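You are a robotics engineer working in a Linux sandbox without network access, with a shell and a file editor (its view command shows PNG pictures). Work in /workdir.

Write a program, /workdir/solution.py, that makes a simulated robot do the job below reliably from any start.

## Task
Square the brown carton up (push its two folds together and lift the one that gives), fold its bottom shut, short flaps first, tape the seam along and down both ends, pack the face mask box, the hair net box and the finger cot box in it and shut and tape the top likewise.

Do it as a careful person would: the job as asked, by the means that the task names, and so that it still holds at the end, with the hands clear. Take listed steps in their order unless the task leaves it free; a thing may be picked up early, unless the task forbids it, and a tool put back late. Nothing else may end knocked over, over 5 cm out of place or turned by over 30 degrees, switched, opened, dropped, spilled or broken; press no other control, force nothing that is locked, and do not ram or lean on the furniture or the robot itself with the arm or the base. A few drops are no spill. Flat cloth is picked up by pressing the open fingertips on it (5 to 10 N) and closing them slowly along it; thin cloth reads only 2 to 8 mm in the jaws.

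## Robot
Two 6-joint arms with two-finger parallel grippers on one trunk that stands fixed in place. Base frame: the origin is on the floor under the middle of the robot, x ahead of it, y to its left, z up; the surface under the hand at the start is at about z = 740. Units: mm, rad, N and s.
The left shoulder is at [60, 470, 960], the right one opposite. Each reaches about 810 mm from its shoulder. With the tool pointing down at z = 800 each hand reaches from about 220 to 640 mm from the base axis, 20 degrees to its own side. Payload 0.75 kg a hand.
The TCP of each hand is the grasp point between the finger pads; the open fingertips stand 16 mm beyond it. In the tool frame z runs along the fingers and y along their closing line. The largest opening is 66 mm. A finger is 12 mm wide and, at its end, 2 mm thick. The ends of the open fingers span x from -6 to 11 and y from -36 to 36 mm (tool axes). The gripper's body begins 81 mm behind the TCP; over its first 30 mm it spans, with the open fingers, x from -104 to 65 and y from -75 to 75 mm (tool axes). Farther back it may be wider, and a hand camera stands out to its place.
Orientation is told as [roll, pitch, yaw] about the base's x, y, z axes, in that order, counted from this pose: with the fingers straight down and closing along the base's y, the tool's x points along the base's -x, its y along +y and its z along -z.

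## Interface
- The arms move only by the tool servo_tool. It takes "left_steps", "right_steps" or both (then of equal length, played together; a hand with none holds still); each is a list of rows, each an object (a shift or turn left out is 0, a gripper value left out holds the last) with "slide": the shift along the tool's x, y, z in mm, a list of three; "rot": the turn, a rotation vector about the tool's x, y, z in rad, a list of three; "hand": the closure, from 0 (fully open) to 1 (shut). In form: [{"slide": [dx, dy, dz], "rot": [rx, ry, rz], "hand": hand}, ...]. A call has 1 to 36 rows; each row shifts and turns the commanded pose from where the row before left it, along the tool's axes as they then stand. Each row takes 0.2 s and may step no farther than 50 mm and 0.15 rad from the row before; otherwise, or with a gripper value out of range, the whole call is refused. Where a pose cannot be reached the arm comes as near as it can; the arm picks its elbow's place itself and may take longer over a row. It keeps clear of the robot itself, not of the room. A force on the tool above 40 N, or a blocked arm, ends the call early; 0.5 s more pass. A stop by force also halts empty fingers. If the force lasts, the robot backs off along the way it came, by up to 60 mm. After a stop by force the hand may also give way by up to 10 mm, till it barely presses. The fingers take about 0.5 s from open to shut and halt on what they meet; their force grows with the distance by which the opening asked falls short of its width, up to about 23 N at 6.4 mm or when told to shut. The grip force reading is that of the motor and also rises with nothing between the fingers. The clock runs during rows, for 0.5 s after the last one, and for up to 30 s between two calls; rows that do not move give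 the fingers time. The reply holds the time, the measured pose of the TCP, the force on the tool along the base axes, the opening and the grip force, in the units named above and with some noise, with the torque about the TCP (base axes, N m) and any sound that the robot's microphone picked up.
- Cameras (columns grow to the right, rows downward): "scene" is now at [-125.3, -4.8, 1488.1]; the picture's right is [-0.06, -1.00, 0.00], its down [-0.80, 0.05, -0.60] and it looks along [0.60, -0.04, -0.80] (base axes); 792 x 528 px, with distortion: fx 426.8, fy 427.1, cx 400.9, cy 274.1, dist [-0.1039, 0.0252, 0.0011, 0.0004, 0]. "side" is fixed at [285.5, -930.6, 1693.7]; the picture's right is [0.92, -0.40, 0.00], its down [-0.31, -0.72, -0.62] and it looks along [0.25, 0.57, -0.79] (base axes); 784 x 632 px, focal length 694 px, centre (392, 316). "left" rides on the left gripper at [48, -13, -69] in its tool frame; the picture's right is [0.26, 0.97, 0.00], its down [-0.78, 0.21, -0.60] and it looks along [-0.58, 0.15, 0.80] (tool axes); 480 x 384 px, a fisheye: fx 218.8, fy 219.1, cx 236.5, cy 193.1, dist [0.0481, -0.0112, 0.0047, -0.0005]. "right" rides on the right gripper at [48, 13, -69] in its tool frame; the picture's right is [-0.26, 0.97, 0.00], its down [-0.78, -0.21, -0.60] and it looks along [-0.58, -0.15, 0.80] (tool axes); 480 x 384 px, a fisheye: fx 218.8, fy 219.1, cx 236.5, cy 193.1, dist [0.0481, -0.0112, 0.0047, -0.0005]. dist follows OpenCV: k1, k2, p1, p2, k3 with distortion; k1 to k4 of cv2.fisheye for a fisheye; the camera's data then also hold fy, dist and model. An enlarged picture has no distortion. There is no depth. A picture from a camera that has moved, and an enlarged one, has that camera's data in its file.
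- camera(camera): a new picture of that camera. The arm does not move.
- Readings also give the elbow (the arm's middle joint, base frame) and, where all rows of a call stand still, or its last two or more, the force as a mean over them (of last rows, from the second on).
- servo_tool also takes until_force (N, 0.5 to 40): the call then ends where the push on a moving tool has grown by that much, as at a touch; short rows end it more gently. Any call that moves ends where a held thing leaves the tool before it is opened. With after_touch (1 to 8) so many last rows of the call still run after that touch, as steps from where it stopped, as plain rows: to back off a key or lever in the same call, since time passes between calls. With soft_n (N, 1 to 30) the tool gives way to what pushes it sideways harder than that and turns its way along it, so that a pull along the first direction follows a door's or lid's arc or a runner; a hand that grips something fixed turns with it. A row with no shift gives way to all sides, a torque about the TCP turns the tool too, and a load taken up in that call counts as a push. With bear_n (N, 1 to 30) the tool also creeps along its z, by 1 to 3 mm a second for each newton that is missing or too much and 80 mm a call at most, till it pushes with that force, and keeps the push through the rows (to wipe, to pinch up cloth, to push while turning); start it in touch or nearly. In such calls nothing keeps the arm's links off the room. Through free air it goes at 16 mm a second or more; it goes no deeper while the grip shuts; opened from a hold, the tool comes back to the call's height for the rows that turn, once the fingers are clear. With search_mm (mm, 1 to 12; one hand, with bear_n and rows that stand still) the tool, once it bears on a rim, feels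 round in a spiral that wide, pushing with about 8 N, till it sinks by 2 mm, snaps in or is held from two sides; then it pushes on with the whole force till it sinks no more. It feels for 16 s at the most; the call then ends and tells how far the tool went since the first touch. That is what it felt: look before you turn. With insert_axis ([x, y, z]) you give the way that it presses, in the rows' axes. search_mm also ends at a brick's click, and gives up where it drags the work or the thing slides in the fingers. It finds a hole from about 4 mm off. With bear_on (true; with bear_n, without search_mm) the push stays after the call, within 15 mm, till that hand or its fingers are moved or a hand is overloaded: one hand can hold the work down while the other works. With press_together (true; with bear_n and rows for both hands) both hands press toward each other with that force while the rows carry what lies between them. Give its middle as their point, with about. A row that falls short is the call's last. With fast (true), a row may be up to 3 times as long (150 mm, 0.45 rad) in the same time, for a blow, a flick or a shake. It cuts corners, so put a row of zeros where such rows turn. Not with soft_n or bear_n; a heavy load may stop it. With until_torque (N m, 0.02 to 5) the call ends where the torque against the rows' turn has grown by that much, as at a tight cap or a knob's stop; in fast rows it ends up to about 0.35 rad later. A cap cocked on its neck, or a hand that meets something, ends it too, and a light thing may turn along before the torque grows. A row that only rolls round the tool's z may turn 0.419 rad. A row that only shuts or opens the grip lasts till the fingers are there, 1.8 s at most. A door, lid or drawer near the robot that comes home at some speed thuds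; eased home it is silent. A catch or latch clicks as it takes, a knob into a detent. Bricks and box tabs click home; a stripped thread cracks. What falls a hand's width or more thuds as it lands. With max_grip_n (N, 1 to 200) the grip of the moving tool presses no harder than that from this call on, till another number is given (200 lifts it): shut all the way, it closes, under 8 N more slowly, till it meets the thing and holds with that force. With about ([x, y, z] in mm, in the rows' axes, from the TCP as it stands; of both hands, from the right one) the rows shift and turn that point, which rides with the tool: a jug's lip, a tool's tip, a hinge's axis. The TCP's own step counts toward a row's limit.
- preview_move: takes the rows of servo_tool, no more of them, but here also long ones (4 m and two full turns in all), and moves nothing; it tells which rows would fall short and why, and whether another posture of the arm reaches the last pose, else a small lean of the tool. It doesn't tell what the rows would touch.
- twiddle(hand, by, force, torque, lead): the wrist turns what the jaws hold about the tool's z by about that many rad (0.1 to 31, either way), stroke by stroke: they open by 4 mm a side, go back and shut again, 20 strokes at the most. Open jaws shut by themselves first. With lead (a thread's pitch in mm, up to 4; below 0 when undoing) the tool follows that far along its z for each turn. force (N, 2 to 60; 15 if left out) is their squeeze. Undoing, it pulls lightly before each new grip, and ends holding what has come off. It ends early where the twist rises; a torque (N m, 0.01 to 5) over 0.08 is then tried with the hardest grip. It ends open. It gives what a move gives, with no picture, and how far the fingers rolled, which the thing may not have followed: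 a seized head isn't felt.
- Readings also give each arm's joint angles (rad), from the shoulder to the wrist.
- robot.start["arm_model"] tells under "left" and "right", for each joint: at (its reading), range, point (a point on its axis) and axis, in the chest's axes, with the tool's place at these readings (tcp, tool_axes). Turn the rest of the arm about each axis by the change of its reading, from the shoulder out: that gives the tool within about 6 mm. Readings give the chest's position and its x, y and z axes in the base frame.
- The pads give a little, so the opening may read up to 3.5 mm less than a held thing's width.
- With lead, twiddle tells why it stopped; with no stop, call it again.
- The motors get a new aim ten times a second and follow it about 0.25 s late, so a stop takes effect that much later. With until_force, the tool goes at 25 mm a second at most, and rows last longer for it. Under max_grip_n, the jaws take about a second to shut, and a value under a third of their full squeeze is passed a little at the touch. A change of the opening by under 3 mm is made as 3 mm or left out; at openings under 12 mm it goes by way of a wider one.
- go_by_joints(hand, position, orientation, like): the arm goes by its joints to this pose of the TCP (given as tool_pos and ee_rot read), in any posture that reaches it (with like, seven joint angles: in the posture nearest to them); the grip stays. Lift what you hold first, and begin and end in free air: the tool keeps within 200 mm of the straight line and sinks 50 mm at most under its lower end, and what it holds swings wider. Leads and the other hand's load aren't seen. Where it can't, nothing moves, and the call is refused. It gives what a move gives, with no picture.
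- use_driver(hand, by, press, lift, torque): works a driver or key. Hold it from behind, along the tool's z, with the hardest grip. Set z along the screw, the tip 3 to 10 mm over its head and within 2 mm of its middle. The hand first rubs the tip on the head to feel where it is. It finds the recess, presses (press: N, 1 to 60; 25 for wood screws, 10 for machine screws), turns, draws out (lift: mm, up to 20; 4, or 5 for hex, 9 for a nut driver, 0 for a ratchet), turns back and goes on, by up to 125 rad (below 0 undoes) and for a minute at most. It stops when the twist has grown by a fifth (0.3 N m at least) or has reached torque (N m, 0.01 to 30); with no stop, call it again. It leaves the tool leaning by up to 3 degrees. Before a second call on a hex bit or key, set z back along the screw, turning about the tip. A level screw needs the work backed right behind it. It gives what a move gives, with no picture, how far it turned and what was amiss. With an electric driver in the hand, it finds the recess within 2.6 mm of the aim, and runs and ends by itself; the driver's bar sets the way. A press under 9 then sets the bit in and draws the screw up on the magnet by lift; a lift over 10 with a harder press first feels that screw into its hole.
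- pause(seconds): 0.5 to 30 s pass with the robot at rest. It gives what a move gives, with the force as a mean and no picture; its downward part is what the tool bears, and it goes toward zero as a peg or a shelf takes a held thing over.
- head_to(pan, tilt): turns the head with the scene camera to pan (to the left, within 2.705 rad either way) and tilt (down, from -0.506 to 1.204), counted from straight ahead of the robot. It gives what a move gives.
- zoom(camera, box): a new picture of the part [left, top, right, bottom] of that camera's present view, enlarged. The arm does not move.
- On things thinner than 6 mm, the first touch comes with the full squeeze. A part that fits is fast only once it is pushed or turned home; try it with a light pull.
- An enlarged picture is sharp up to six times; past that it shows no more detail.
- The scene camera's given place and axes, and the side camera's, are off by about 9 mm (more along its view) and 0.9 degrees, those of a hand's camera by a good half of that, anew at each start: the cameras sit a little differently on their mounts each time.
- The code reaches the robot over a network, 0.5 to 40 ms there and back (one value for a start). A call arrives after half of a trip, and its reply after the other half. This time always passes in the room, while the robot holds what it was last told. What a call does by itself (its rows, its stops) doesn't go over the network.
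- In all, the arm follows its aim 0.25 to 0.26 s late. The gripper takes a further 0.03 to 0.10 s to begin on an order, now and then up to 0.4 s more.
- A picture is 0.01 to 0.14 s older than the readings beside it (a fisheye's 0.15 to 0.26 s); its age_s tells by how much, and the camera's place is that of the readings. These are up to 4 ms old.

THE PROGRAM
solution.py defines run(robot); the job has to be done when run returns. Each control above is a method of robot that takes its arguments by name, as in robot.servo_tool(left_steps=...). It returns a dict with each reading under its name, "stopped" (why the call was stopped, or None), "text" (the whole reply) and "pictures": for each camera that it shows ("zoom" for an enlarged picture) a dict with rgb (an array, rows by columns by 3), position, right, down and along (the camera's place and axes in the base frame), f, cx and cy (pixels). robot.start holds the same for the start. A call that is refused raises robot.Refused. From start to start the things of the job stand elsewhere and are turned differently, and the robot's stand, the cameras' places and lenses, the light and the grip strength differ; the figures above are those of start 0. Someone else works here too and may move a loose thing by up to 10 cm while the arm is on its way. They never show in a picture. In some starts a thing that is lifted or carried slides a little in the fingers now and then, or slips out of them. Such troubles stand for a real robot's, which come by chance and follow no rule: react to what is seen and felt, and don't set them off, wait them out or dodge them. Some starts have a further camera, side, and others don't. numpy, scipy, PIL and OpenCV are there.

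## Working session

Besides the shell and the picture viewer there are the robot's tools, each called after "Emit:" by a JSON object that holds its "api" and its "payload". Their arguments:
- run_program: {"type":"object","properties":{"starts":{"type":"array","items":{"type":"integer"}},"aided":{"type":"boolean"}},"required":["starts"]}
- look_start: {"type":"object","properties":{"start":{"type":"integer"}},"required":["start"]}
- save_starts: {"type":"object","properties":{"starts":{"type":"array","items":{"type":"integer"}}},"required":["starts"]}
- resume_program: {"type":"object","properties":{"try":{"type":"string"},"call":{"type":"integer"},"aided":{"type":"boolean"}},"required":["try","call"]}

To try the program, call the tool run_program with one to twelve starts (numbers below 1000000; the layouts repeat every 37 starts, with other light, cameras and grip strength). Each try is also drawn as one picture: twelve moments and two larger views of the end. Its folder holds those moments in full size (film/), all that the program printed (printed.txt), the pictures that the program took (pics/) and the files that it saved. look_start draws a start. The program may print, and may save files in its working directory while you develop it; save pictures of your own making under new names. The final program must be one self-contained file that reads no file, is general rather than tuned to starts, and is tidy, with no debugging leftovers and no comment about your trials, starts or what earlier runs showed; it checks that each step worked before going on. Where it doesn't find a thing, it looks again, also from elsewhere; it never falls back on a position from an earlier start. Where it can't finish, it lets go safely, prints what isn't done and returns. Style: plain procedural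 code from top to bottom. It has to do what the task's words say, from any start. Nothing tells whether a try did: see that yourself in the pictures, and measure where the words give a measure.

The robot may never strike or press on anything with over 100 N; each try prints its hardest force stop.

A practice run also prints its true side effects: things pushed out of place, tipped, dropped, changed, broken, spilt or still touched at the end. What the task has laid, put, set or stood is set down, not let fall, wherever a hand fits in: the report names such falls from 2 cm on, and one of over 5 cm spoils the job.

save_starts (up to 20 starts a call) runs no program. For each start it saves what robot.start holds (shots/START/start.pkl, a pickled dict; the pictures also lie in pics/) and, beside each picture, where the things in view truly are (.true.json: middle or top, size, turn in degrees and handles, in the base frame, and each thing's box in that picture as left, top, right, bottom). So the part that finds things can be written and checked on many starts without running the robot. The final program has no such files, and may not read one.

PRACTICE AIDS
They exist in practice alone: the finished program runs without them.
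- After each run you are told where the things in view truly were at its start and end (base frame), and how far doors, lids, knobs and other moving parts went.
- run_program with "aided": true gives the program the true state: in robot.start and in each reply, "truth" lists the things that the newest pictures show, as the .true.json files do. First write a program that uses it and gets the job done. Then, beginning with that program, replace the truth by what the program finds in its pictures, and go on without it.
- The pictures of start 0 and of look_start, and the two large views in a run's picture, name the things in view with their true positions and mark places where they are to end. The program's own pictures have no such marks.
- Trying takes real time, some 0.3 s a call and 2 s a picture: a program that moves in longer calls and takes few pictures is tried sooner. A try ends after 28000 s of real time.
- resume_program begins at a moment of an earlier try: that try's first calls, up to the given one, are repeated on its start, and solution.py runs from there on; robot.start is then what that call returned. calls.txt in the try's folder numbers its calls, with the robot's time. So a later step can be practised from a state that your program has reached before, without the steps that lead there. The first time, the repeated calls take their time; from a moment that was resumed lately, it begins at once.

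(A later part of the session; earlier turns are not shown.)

```bash
cd /workdir && ls && wc -l dev/*.py tools/*
```

```text
__pycache__
dev
mk.sh
pics
runs
shots
solution.py
start0
tools
view
    93 dev/aid.py
   487 dev/base.py
   225 dev/base_v1.py
   299 dev/base_v2.py
    60 dev/c1.py
    63 dev/cal.py
    37 dev/cam_old.py
   233 dev/dbg.py
   125 dev/dbg_v2.py
    20 dev/e1.py
    36 dev/e10.py
    60 dev/e11.py
    42 dev/e12.py
    35 dev/e13.py
    27 dev/e14.py
    23 dev/e15.py
    35 dev/e16.py
    26 dev/e17.py
    42 dev/e18.py
    25 dev/e19.py
    33 dev/e2.py
    33 dev/e20.py
    48 dev/e21.py
    37 dev/e22.py
    44 dev/e23.py
    19 dev/e24.py
    33 dev/e25.py
    19 dev/e26.py
    14 dev/e27.py
    16 dev/e28.py
    18 dev/e29.py
    25 dev/e3.py
    27 dev/e4.py
    22 dev/e5.py
    20 dev/e6.py
    18 dev/e7.py
    22 dev/e8.py
    38 dev/e9.py
   204 dev/f.py
   121 dev/fit0.py
    34 dev/gun0.py
   296 dev/s1.py
   133 dev/s1_old.py
   115 dev/s2.py
   180 dev/s3.py
   144 dev/s4.py
    44 dev/t1.py
    23 dev/t2.py
   205 dev/v.py
   174 dev/v_area.py
     6 tools/all.sh
    20 tools/calfit.py
    35 tools/calmod.py
    10 tools/calsight.py
    12 tools/caltest.py
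    23 tools/chroma.py
    91 tools/dry.py
     9 tools/dry_more.py
    20 tools/lay.py
    10 tools/log.py
     6 tools/m.py
    18 tools/mont.py
    16 tools/ov.py
    22 tools/pic.py
    27 tools/plot.py
     8 tools/q.py
    56 tools/reh.py
    13 tools/res.py
    32 tools/rp.py
     6 tools/sh.py
    22 tools/stiff.py
    16 tools/top.py
    25 tools/vt1.py
  4655 total
```

```bash
cd /workdir && cat dev/base.py
```

```text
import math
import numpy as np
import cv2
from scipy.spatial.transform import Rotation
from scipy.optimize import least_squares
from scipy.sparse.csgraph import shortest_path

S = {}
HANDS = ('left', 'right')
SIDE = {'left': 1.0, 'right': -1.0}
DOWN = np.diag([-1.0, 1.0, -1.0])
X, Y, Z = np.eye(3)
TABLE, UPRIGHT, BOTTOM_UP = 740.0, 793.0, 876.0
LIMITS = np.array([[-3.054, 3.054], [-1.815, 1.221], [0.035, 2.82], [-3.054, 3.054], [-1.832, 2.199], [-3.054, 3.054]])
GIVE = np.array([0.0, 2.6, 3.0, 12.0, 11.0, 12.0]) / 1000
SOFT = np.array([11.5, 3.5, 5.0, 12.0, 10.0, 20.0]) / 1000
DRAG = np.array([1.5, 6.0, 5.0, 1.5, 1.5, 3.0]) / 1000


class Failed(Exception):
    pass


# ---------------------------------------------------------------- geometry

def vec(*a):
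    return np.array(a, float)


def cos(deg):
    return math.cos(math.radians(deg))


def sin(deg):
    return math.sin(math.radians(deg))


def heading(deg):
    return vec(cos(deg), sin(deg), 0)


def azimuth(v):
    return math.degrees(math.atan2(v[1], v[0]))


def unit(v):
    v = np.asarray(v, float)
    return v / np.linalg.norm(v)


def rotm(v):
    return cv2.Rodrigues(np.asarray(v, float))[0]


def rotv(R):
    return Rotation.from_matrix(R).as_rotvec()


def turn(axis, deg):
    return rotm(unit(axis) * math.radians(deg))


def frame(z, y=None, x=None):
    """Tool axes with the fingers along z, and y or x as near to the given direction as can be."""
    z = unit(z)
    x = unit(np.cross(y, z)) if y is not None else unit(x - z * np.dot(x, z))
    return np.column_stack([x, np.cross(z, x), z])


def lean(n, deg):
    """Tool axes leaning back toward the level direction n, with the jaws closing across it and the camera below."""
    return frame(-n * sin(deg) - Z * cos(deg), x=n * cos(deg) - Z * sin(deg))


def shifted(pose, d):
    return pose[0] + d, pose[1]


def backed(pose, mm):
    return shifted(pose, -pose[1][:, 2] * mm)


def homeward(hand, p):
    """The level direction from p to a shoulder."""
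    return unit(vec(60 - p[0], 470 * SIDE[hand] - p[1], 0))


def reaching(hand, p, deg):
    """The pose with the fingertips at p and the hand leaning back toward its shoulder."""
    return tip(p, lean(homeward(hand, p), deg))


def in_line(hand, p, y):
    """The pose with the fingertips at p, closing along y, and in the arm's upright plane, so that the forearm need not roll."""
    at = p, None
    for _ in range(2):
        z = np.cross(y, np.cross(Z, homeward(hand, at[0])))
        at = tip(p, frame(-z * np.sign(z[2]), y=y))
    return at


def slab(centre, axes, half):
    """A block: its middle, its three axes as rows and its half sizes."""
    return np.asarray(centre, float), np.asarray(axes, float), np.asarray(half, float)


def upright(centre, d, half):
    return slab(centre, [d, np.cross(Z, d), Z], half)


def between(a, b, t):
    return a[0] + (b[0] - a[0]) * t, a[1] @ rotm(rotv(a[1].T @ b[1]) * t)


def rows_needed(a, b, step, spin):
    return max(1, math.ceil(max(np.linalg.norm(b[0] - a[0]) / step, np.linalg.norm(rotv(a[1].T @ b[1])) / spin) - 1e-6))


def tip(p, R, off=(2.5, 0, 16)):
    """The pose that puts a point of the tool, by default the fingertips' middle, at p."""
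    return np.asarray(p, float) - R @ np.array(off, float), R


# ---------------------------------------------------------------- the arms' kinematics

def arm_points(hand, q):
    """Shoulder, elbow, wrist, TCP, tool axes and joint axes for six joint angles."""
    s = -SIDE[hand]
    shoulder = vec(60, 470 * SIDE[hand], 960)
    upper = rotm(Z * s * q[0]) @ rotm(Y * q[1])
    elbow = shoulder + upper @ vec(59.55, 0, 300)
    fore = upper @ rotm(Y * (q[2] - math.pi / 2))
    wrist = elbow + fore[:, 0] * 300
    bent = fore @ rotm(X * s * q[3]) @ rotm(Y * q[4])
    R = bent @ rotm(X * s * q[5])
    tool = np.column_stack([-R[:, 2], R[:, 1], R[:, 0]])
    axes = np.array([Z * s, upper[:, 1], upper[:, 1], fore[:, 0] * s, bent[:, 1], bent[:, 0] * s])
    return shoulder, elbow, wrist, wrist + 199.8 * tool[:, 2], tool, axes


def tool_at(hand, q):
    return arm_points(hand, q)[3:5]


def arm_joints(hand, p, R, like=None):
    """Joint angles for a pose, with the elbow up and the wrist nearest to like; None if out of reach."""
    s = -SIDE[hand]
    w = p - 199.8 * R[:, 2] - vec(60, 470 * SIDE[hand], 960)
    az, r = math.atan2(w[1], w[0]), math.hypot(w[0], w[1])
    d, a = np.linalg.norm(w), 305.85
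    if not 60 < d < a + 300:
        return None
    q1 = math.atan2(r, w[2]) - math.acos((a * a + d * d - 300 ** 2) / (2 * a * d)) - 0.19595
    q2 = math.pi - math.acos((a * a + 300 ** 2 - d * d) / (2 * a * 300)) + 0.19595
    M = (rotm(Z * az) @ rotm(Y * (q1 + q2 - math.pi / 2))).T @ np.column_stack([R[:, 2], R[:, 1], -R[:, 0]])
    q4 = math.acos(np.clip(M[0, 0], -1, 1))
    both = [vec(s * az, q1, q2, s * math.atan2(k * M[1, 0], -k * M[2, 0]), k * q4, s * math.atan2(k * M[0, 1], k * M[0, 2])) for k in (1, -1)]
    q = both[0] if like is None else min(both, key=lambda q: np.abs(q - like).sum())
    if like is not None and q4 < 0.03 and abs(like[4]) < 1:
        q[3:] = like[3], q[4] * math.cos(q[3] - like[3]), like[5] + (q[3] + q[5] - like[3] - like[5] + math.pi) % (2 * math.pi) - math.pi
    return q


def margin(q):
    """How far, in rad, the joints are from their limits and the arm from its full stretch."""
    return -9.0 if q is None else min((q - LIMITS[:, 0]).min(), (LIMITS[:, 1] - q).min(), q[2] - 0.25)


def in_reach(hand, pose):
    """The pose, leant toward the shoulder about the tool's working point, by 15 degrees at most, if the arm needs that to get there."""
    p, R = pose
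    point = p + R @ S['point'][hand]
    for _ in range(50):
        q = arm_joints(hand, p, R)
        if q is not None and q[2] > 0.48 and q[1] < 1.16:
            break
        M = turn(np.cross(p - 199.8 * R[:, 2] - point, vec(60, 470 * SIDE[hand], 960) - point), 0.3)
        p, R = point + M @ (p - point), M @ R
    return p, R


def easy(hand, pose):
    """The joint angles for a pose with the least twist in the wrist."""
    both = [arm_joints(hand, *in_reach(hand, pose), vec(0, 0, 0, 0, k * 9, 0)) for k in (1, -1)]
    if both[0] is None:
        raise Failed('the %s hand cannot reach %s' % (hand, np.round(pose[0])))
    return min(both, key=lambda q: abs(q[3]) + abs(q[5]) + 9 * (margin(q) < 0))


def slack(hand, poses):
    """The least margin along a row of poses, also from a straight wrist, and the joint angles, for the better wrist posture."""
    best, poses = (-9.0, []), [in_reach(hand, pose) for pose in poses]
    for k in (9, -9):
        way = [vec(0, 0, 0, 0, k, 0)]
        for pose in poses:
            way.append(arm_joints(hand, *pose, way[-1]))
            if way[-1] is None:
                return best
        way = np.unwrap(way[1:], axis=0)
        bend = way[:, 4] * np.exp(1j * way[:, 3])
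        least = min(*map(margin, way), np.abs(np.linspace(bend, np.r_[bend[1:], bend[-1]], 9)).min())
        if least > best[0]:
            best = (least, way)
    return best


def sag(hand, q):
    """How far the soft joints give under the weight of the arm and its load."""
    shoulder, elbow, wrist, p, R, axes = arm_points(hand, q)
    mass, centre = S['load'][hand]
    weights = [(0.8, shoulder * 0.3 + elbow * 0.7, 1), (0.73, elbow * 0.45 + wrist * 0.55, 2), (0.12, wrist + R[:, 2] * 45, 4),
               (0.6, p + R @ vec(-10, 0, -100), 5), (mass, p + R @ centre, 5)]
    torque = np.zeros(6)
    for m, c, last in weights:
        arms = c - np.array([shoulder, shoulder, elbow, wrist, wrist, wrist])
        torque[:last + 1] += (m * 0.00981 * (arms[:, 0] * axes[:, 1] - arms[:, 1] * axes[:, 0]))[:last + 1]
    return GIVE * torque


def strain(hand, q, push):
    """How far beyond its place the arm must be aimed for the fingertips to push with a force."""
    shoulder, elbow, wrist, p, R, axes = arm_points(hand, q)
    arms = p + R @ S['point'][hand] - np.array([shoulder, shoulder, elbow, wrist, wrist, wrist])
    return SOFT * (np.cross(arms, push) * axes).sum(1) / 1000


# ---------------------------------------------------------------- readings and motion

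def take(reply):
    if 'left_tool_pos' in reply:
        S['last'] = reply
    S['heard'] += reply.get('heard', '').split(', ')
    log_reply(reply)
    return reply


def read_pose(hand):
    r = S['last']
    return np.array(r[hand + '_tool_pos'], float), Rotation.from_euler('xyz', r[hand + '_ee_rot']).as_matrix() @ DOWN


def joints(hand):
    """The true joint angles: the readings with their calibrated offsets."""
    return np.delete(np.array(S['last'][hand + '_joint angles'], float), 2) + S['bias'][hand]


def pose(hand):
    return tool_at(hand, joints(hand))


def force(hand):
    return np.array(S['last'][hand + '_wrist_force'], float)


def width(hand):
    return S['last'][hand + '_grip_width']


def aim(hand):
    return tool_at(hand, S['q'][hand])


def resync(hand):
    """Takes the arm's present place as its aim, as the servo does after a stop."""
    S['q'][hand], S['sent'][hand], S['lead'][hand], S['push'][hand] = joints(hand), read_pose(hand), np.zeros(6), np.zeros(3)


def begin(robot):
    S.update(robot=robot, last=robot.start, heard=[], things=dict(FIXED), loose=set(), scene=np.zeros(6))
    for key in ('q', 'sent', 'lead', 'push', 'bias', 'mount', 'load', 'point', 'held', 'white', 'place'):
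        S[key] = {}
    for h in HANDS:
        S['bias'][h], S['mount'][h] = np.zeros(6), np.zeros(6)
        unload(h)
        resync(h)


def unload(hand):
    S['load'][hand], S['point'][hand], S['held'][hand] = (0.0, np.zeros(3)), Z * 16, np.zeros((0, 4))


def jump(hand, q):
    """Goes by the joints to true joint angles, which also ties the servo's aim to ours."""
    order = q - S['bias'][hand] - sag(hand, q)
    p, R = tool_at(hand, order)
    rpy = Rotation.from_matrix(R @ DOWN).as_euler('xyz')
    S['q'][hand], S['sent'][hand], S['lead'][hand], S['loose'] = q, (p, R), np.zeros(6), S['loose'] - {hand}
    take(S['robot'].go_by_joints(hand=hand, position=p.tolist(), orientation=rpy.tolist(), like=np.insert(order, 2, 0).tolist()))


def halt(why):
    for h in HANDS:
        resync(h)
    raise Failed('a move was stopped: %s' % why)


def drive(ways, grip=None, push=None, **options):
    """Plays equally long lists of true joint angles, allowing for offsets, sag and friction."""
    orders = {}
    for h, way in ways.items():
        orders[h] = [S['sent'][h]]
        pushes = np.linspace(S['push'][h], (push or {}).get(h, S['push'][h]), len(way) + 1)[1:]
        for q, S['push'][h] in zip(way, pushes):
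            change = q - S['q'][h]
            limit = np.maximum(DRAG, np.abs(S['lead'][h]) - 0.2 * np.abs(change).max())
            S['lead'][h], S['q'][h] = np.clip(S['lead'][h] + 2 * change, -limit, limit), q
            orders[h].append(tool_at(h, q - S['bias'][h] - sag(h, q) + strain(h, q, S['push'][h]) + S['lead'][h]))
    rows = {h: [] for h in ways}
    for k in range(len(next(iter(ways.values())))):
        n = max(rows_needed(o[k], o[k + 1], 49, 0.148) for o in orders.values())
        for h, o in orders.items():
            for i in range(n):
                (p, R), (p2, R2) = between(o[k], o[k + 1], i / n), between(o[k], o[k + 1], (i + 1) / n)
                rows[h].append({'slide': (R.T @ (p2 - p)).tolist(), 'rot': rotv(R.T @ R2).tolist()})
    for h in ways:
        S['sent'][h] = orders[h][-1]
        if grip and h in grip:
            rows[h][0]['hand'] = float(np.clip(1 - grip[h] / 66, 0, 1))
    total = len(next(iter(rows.values())))
    size = math.ceil(total / math.ceil(total / 36))
    for first in range(0, total, size):
        reply = take(S['robot'].servo_tool(**{h + '_steps': r[first:first + size] for h, r in rows.items()}, **options))
        if reply['stopped']:
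            halt(reply['stopped'])
        S['loose'] |= {h for h in ways if h + ' hand out of reach' in reply['text']}
    if any(rows_needed(read_pose(h), S['sent'][h], 110, 0.4) > 1 for h in ways):
        halt('an arm fell short')
    for h in ways:
        if abs(joints(h)[3] - S['q'][h][3]) > 1.6:
            S['q'][h] = arm_joints(h, *aim(h), joints(h))


def move(left=None, right=None, step=35, spin=0.13, rest=0, **options):
    """Takes the hands along straight lines through lists of poses (p, R), in step with each other."""
    goals = {h: [in_reach(h, p) for p in w] for h, w in (('left', left), ('right', right)) if w is not None}
    at = {h: aim(h) for h in goals}
    ways = {h: [S['q'][h]] for h in goals}
    for k in range(max(len(w) for w in goals.values())):
        to = {h: w[min(k, len(w) - 1)] for h, w in goals.items()}
        n = max(rows_needed(at[h], to[h], step, spin) for h in goals)
        for h in goals:
            for i in range(n):
                q = arm_joints(h, *between(at[h], to[h], (i + 1) / n), ways[h][-1])
                if margin(q) < 0 or abs(q[5] - ways[h][-1][5]) > 4:
                    raise Failed('the %s hand cannot reach %s' % (h, np.round(to[h][0])) + ' %s %s' % (ways[h][-1].round(2), q))
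                ways[h].append(q)
        at = to
    drive({h: w[1:] + w[-1:] * rest for h, w in ways.items()}, **options)


def go(hand, *poses, grip=None, push=None, **options):
    move(**{hand: poses}, grip=None if grip is None else {hand: grip}, push=None if push is None else {hand: push}, **options)


def glide(left=None, right=None, pace=0.09, rest=0, **options):
    """Takes the arms along straight lines in joint space through lists of joint angles."""
    goals = {h: list(w) for h, w in (('left', left), ('right', right)) if w is not None}
    ways = {h: [S['q'][h]] for h in goals}
    for k in range(max(len(w) for w in goals.values())):
        legs = {h: (ways[h][-1], w[min(k, len(w) - 1)]) for h, w in goals.items()}
        n = max(1, math.ceil(max(np.abs((b - a) * vec(1, 1, 1, 0.7, 0.8, 0.7)).max() for a, b in legs.values()) / pace))
        for h, (a, b) in legs.items():
            ways[h] += [a + (b - a) * (i + 1) / n for i in range(n)]
    drive({h: w[1:] + w[-1:] * rest for h, w in ways.items()}, **options)


def jaws(hand, opening, **options):
    drive({hand: [S['q'][hand]]}, grip={hand: opening}, **options)


def settle(*hands, within=1.5):
    """Nudges free hands till they rest where they are aimed."""
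    for _ in range(4):
        off = [h for h in hands if np.linalg.norm(pose(h)[0] - aim(h)[0]) > within]
        if not off:
            return
        for h in off:
            S['lead'][h] = np.clip(S['lead'][h] + np.clip(arm_joints(h, *aim(h), joints(h)) - joints(h), -0.02, 0.02) * 0.9, -0.035, 0.035)
        drive({h: [S['q'][h]] * 2 for h in off})


# ---------------------------------------------------------------- free ways

FIXED = {'table': upright((500, 0, TABLE - 100), X, (900, 1500, 100)), 'stand': upright((-100, 0, 700), X, (245, 700, 165)),
         'mast': upright((-200, 0, 1200), X, (150, 90, 500)), 'back': upright((900, -300, 800), X, (190, 700, 170))}
FINGER = vec((2.5, 1, 11, 6), (2.5, 5, -4, 10), (2, 11, -30, 19), (2, 6, -58, 24))
GRIPPER = vec(*[(0, y, -93, 21) for y in (-57, -20, 20, 57)], (-52, 0, -120, 27), (-90, 0, -120, 27), (46, -13, -86, 21), (46, 13, -86, 21),
              (0, 0, -135, 35), (0, 0, -170, 35), *[(x, y, -88, 11) for x in (-12, 12) for y in (-67, 67)])


def balls(hand, q, opening=None, held=True):
    """Rows of x, y, z and radius that cover an arm, its gripper and what it holds."""
    shoulder, elbow, wrist, p, R, _ = arm_points(hand, q)
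    finger = FINGER + vec(0, (width(hand) if opening is None else opening) / 2, 0, 0)
    tool = np.vstack([finger, finger * vec(1, -1, 1, 1), GRIPPER, S['held'][hand][:None if held else 0]])
    tool[:, :3] = p + tool[:, :3] @ R.T
    fore = np.linspace(np.r_[wrist, 36], np.r_[elbow, 45], 7)
    return np.vstack([tool, fore, np.linspace(np.r_[shoulder * 0.4 + elbow * 0.6, 50], np.r_[shoulder - Z * 10, 65], 3)])


def gap_to(B, blocks):
    """The least distance between balls and blocks."""
    C, A, H = (np.array(v) for v in zip(*blocks))
    out = np.abs(np.einsum('mij,nmj->nmi', A, B[:, None, :3] - C)) - H
    return (np.linalg.norm(np.maximum(out, 0), axis=2) + np.minimum(out.max(2), 0) - B[:, 3:]).min()


def gap_between(A, B):
    return (np.linalg.norm(A[:, None, :3] - B[:, :3], axis=2) - A[:, 3:] - B[:, 3]).min()


def clearance(B, there):
    """How far an arm's balls are from the things, from the other arm's balls, and its hand from its own shoulder."""
    return min(gap_to(B[:-2], list(S['things'].values())), gap_between(B, there), gap_between(B[:-10], B[-3:]))


def ease(hand, poses, opening=60, ignore=('carton', 'table')):
    """How comfortably an arm passes through poses, from 0 (at a joint's limit, or touching something) to 1; and its first joint angles."""
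    least, way = slack(hand, poses)
    if least < 0:
        return least, None
    B = np.array([balls(hand, q, opening)[:-3] for q in way])
    gap = gap_to(np.vstack(B), [block for name, block in S['things'].items() if name not in ignore])
    return min(1, least / 0.2, (gap + 4) / 24, (B[:, 8:, 2] - B[:, 8:, 3] - TABLE).min() / 15), way[0]


def free_way(hand, goal):
    """Joint angles through which the arm gets to its goal clear of the things and of the other arm."""
    other = HANDS[hand == 'left']
    there, rng = balls(other, S['q'][other]), np.random.default_rng(0)
    ends = [S['q'][hand], goal]
    end_balls = [balls(hand, q) for q in ends]
    end_gaps = [clearance(B, there) for B in end_balls]

    def free(q):
        B = balls(hand, q)
        return clearance(B, there) > min([30] + [g - 3 + 0.15 * np.abs(B - E).max() for g, E in zip(end_gaps, end_balls)])

    nodes = list(ends)
    for q in ends:
        for back, up in ((60, 0), (0, 60), (120, 30), (60, 120), (0, 200), (140, 140)):
            nodes.append(arm_joints(hand, *shifted(backed(tool_at(hand, q), back), Z * up), q))
    for spread in (0, 0.25, 0.5, 0.8):
        nodes += [ends[0] + (goal - ends[0]) * rng.random() + (rng.normal(0, 1, 6) - vec(0, 1, 0, 0, 0, 0)) * spread for _ in range(40 * bool(spread))]
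        nodes = ends + [q for q in nodes[2:] if margin(q) > 0 and free(q)]
        cost = np.linalg.norm((np.array(nodes)[:, None] - nodes) * vec(1, 1, 1, 0.5, 0.6, 0.4), axis=2) + 0.15
        passed = set()
        for _ in range(300):
            before = shortest_path(cost, indices=0, return_predecessors=True)[1]
            if before[1] < 0:
                break
            way = [1]
            while way[0]:
                way.insert(0, before[way[0]])
            for i, j in set(zip(way, way[1:])) - passed:
                between_them = np.linspace(nodes[i], nodes[j], int(np.abs(nodes[i] - nodes[j]).max() / 0.04) + 3)[1:-1]
                if not all(free(q) for q in rng.permutation(between_them)):
                    cost[i, j] = cost[j, i] = 0
                    break
                passed.add((i, j))
            else:
                return [nodes[i] for i in way[1:]]
    raise Failed('no free way for the %s arm' % hand)


def travel(hand, to, grip=None, pace=0.1, rest=0):
    """Takes a hand through free air to a pose or to joint angles."""
    goal = easy(hand, to) if isinstance(to, tuple) else to
    glide(**{hand: free_way(hand, goal)}, pace=pace, rest=rest, grip=None if grip is None else {hand: grip}, push={hand: np.zeros(3)})
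    if np.abs(joints(hand) - goal).max() > 0.25 or hand in S['loose']:
        jump(hand, goal)


def enter(hand, poses, **options):
    """Takes a hand to the first of some poses, in the posture from which it best gets through the others."""
    least, way = slack(hand, poses)
    if least < 0:
        raise Failed('the %s hand cannot reach %s' % (hand, np.round(poses[0][0])))
    travel(hand, way[0], **options)


def park(*hands):
    """Takes hands to the side, out of the scene camera's view."""
    for h in hands:
        goal = easy(h, reaching(h, vec(340, 560 * SIDE[h], 1060), 0))
        if np.abs(goal - S['q'][h]).max() > 0.15:
            travel(h, goal, pace=0.12)
```

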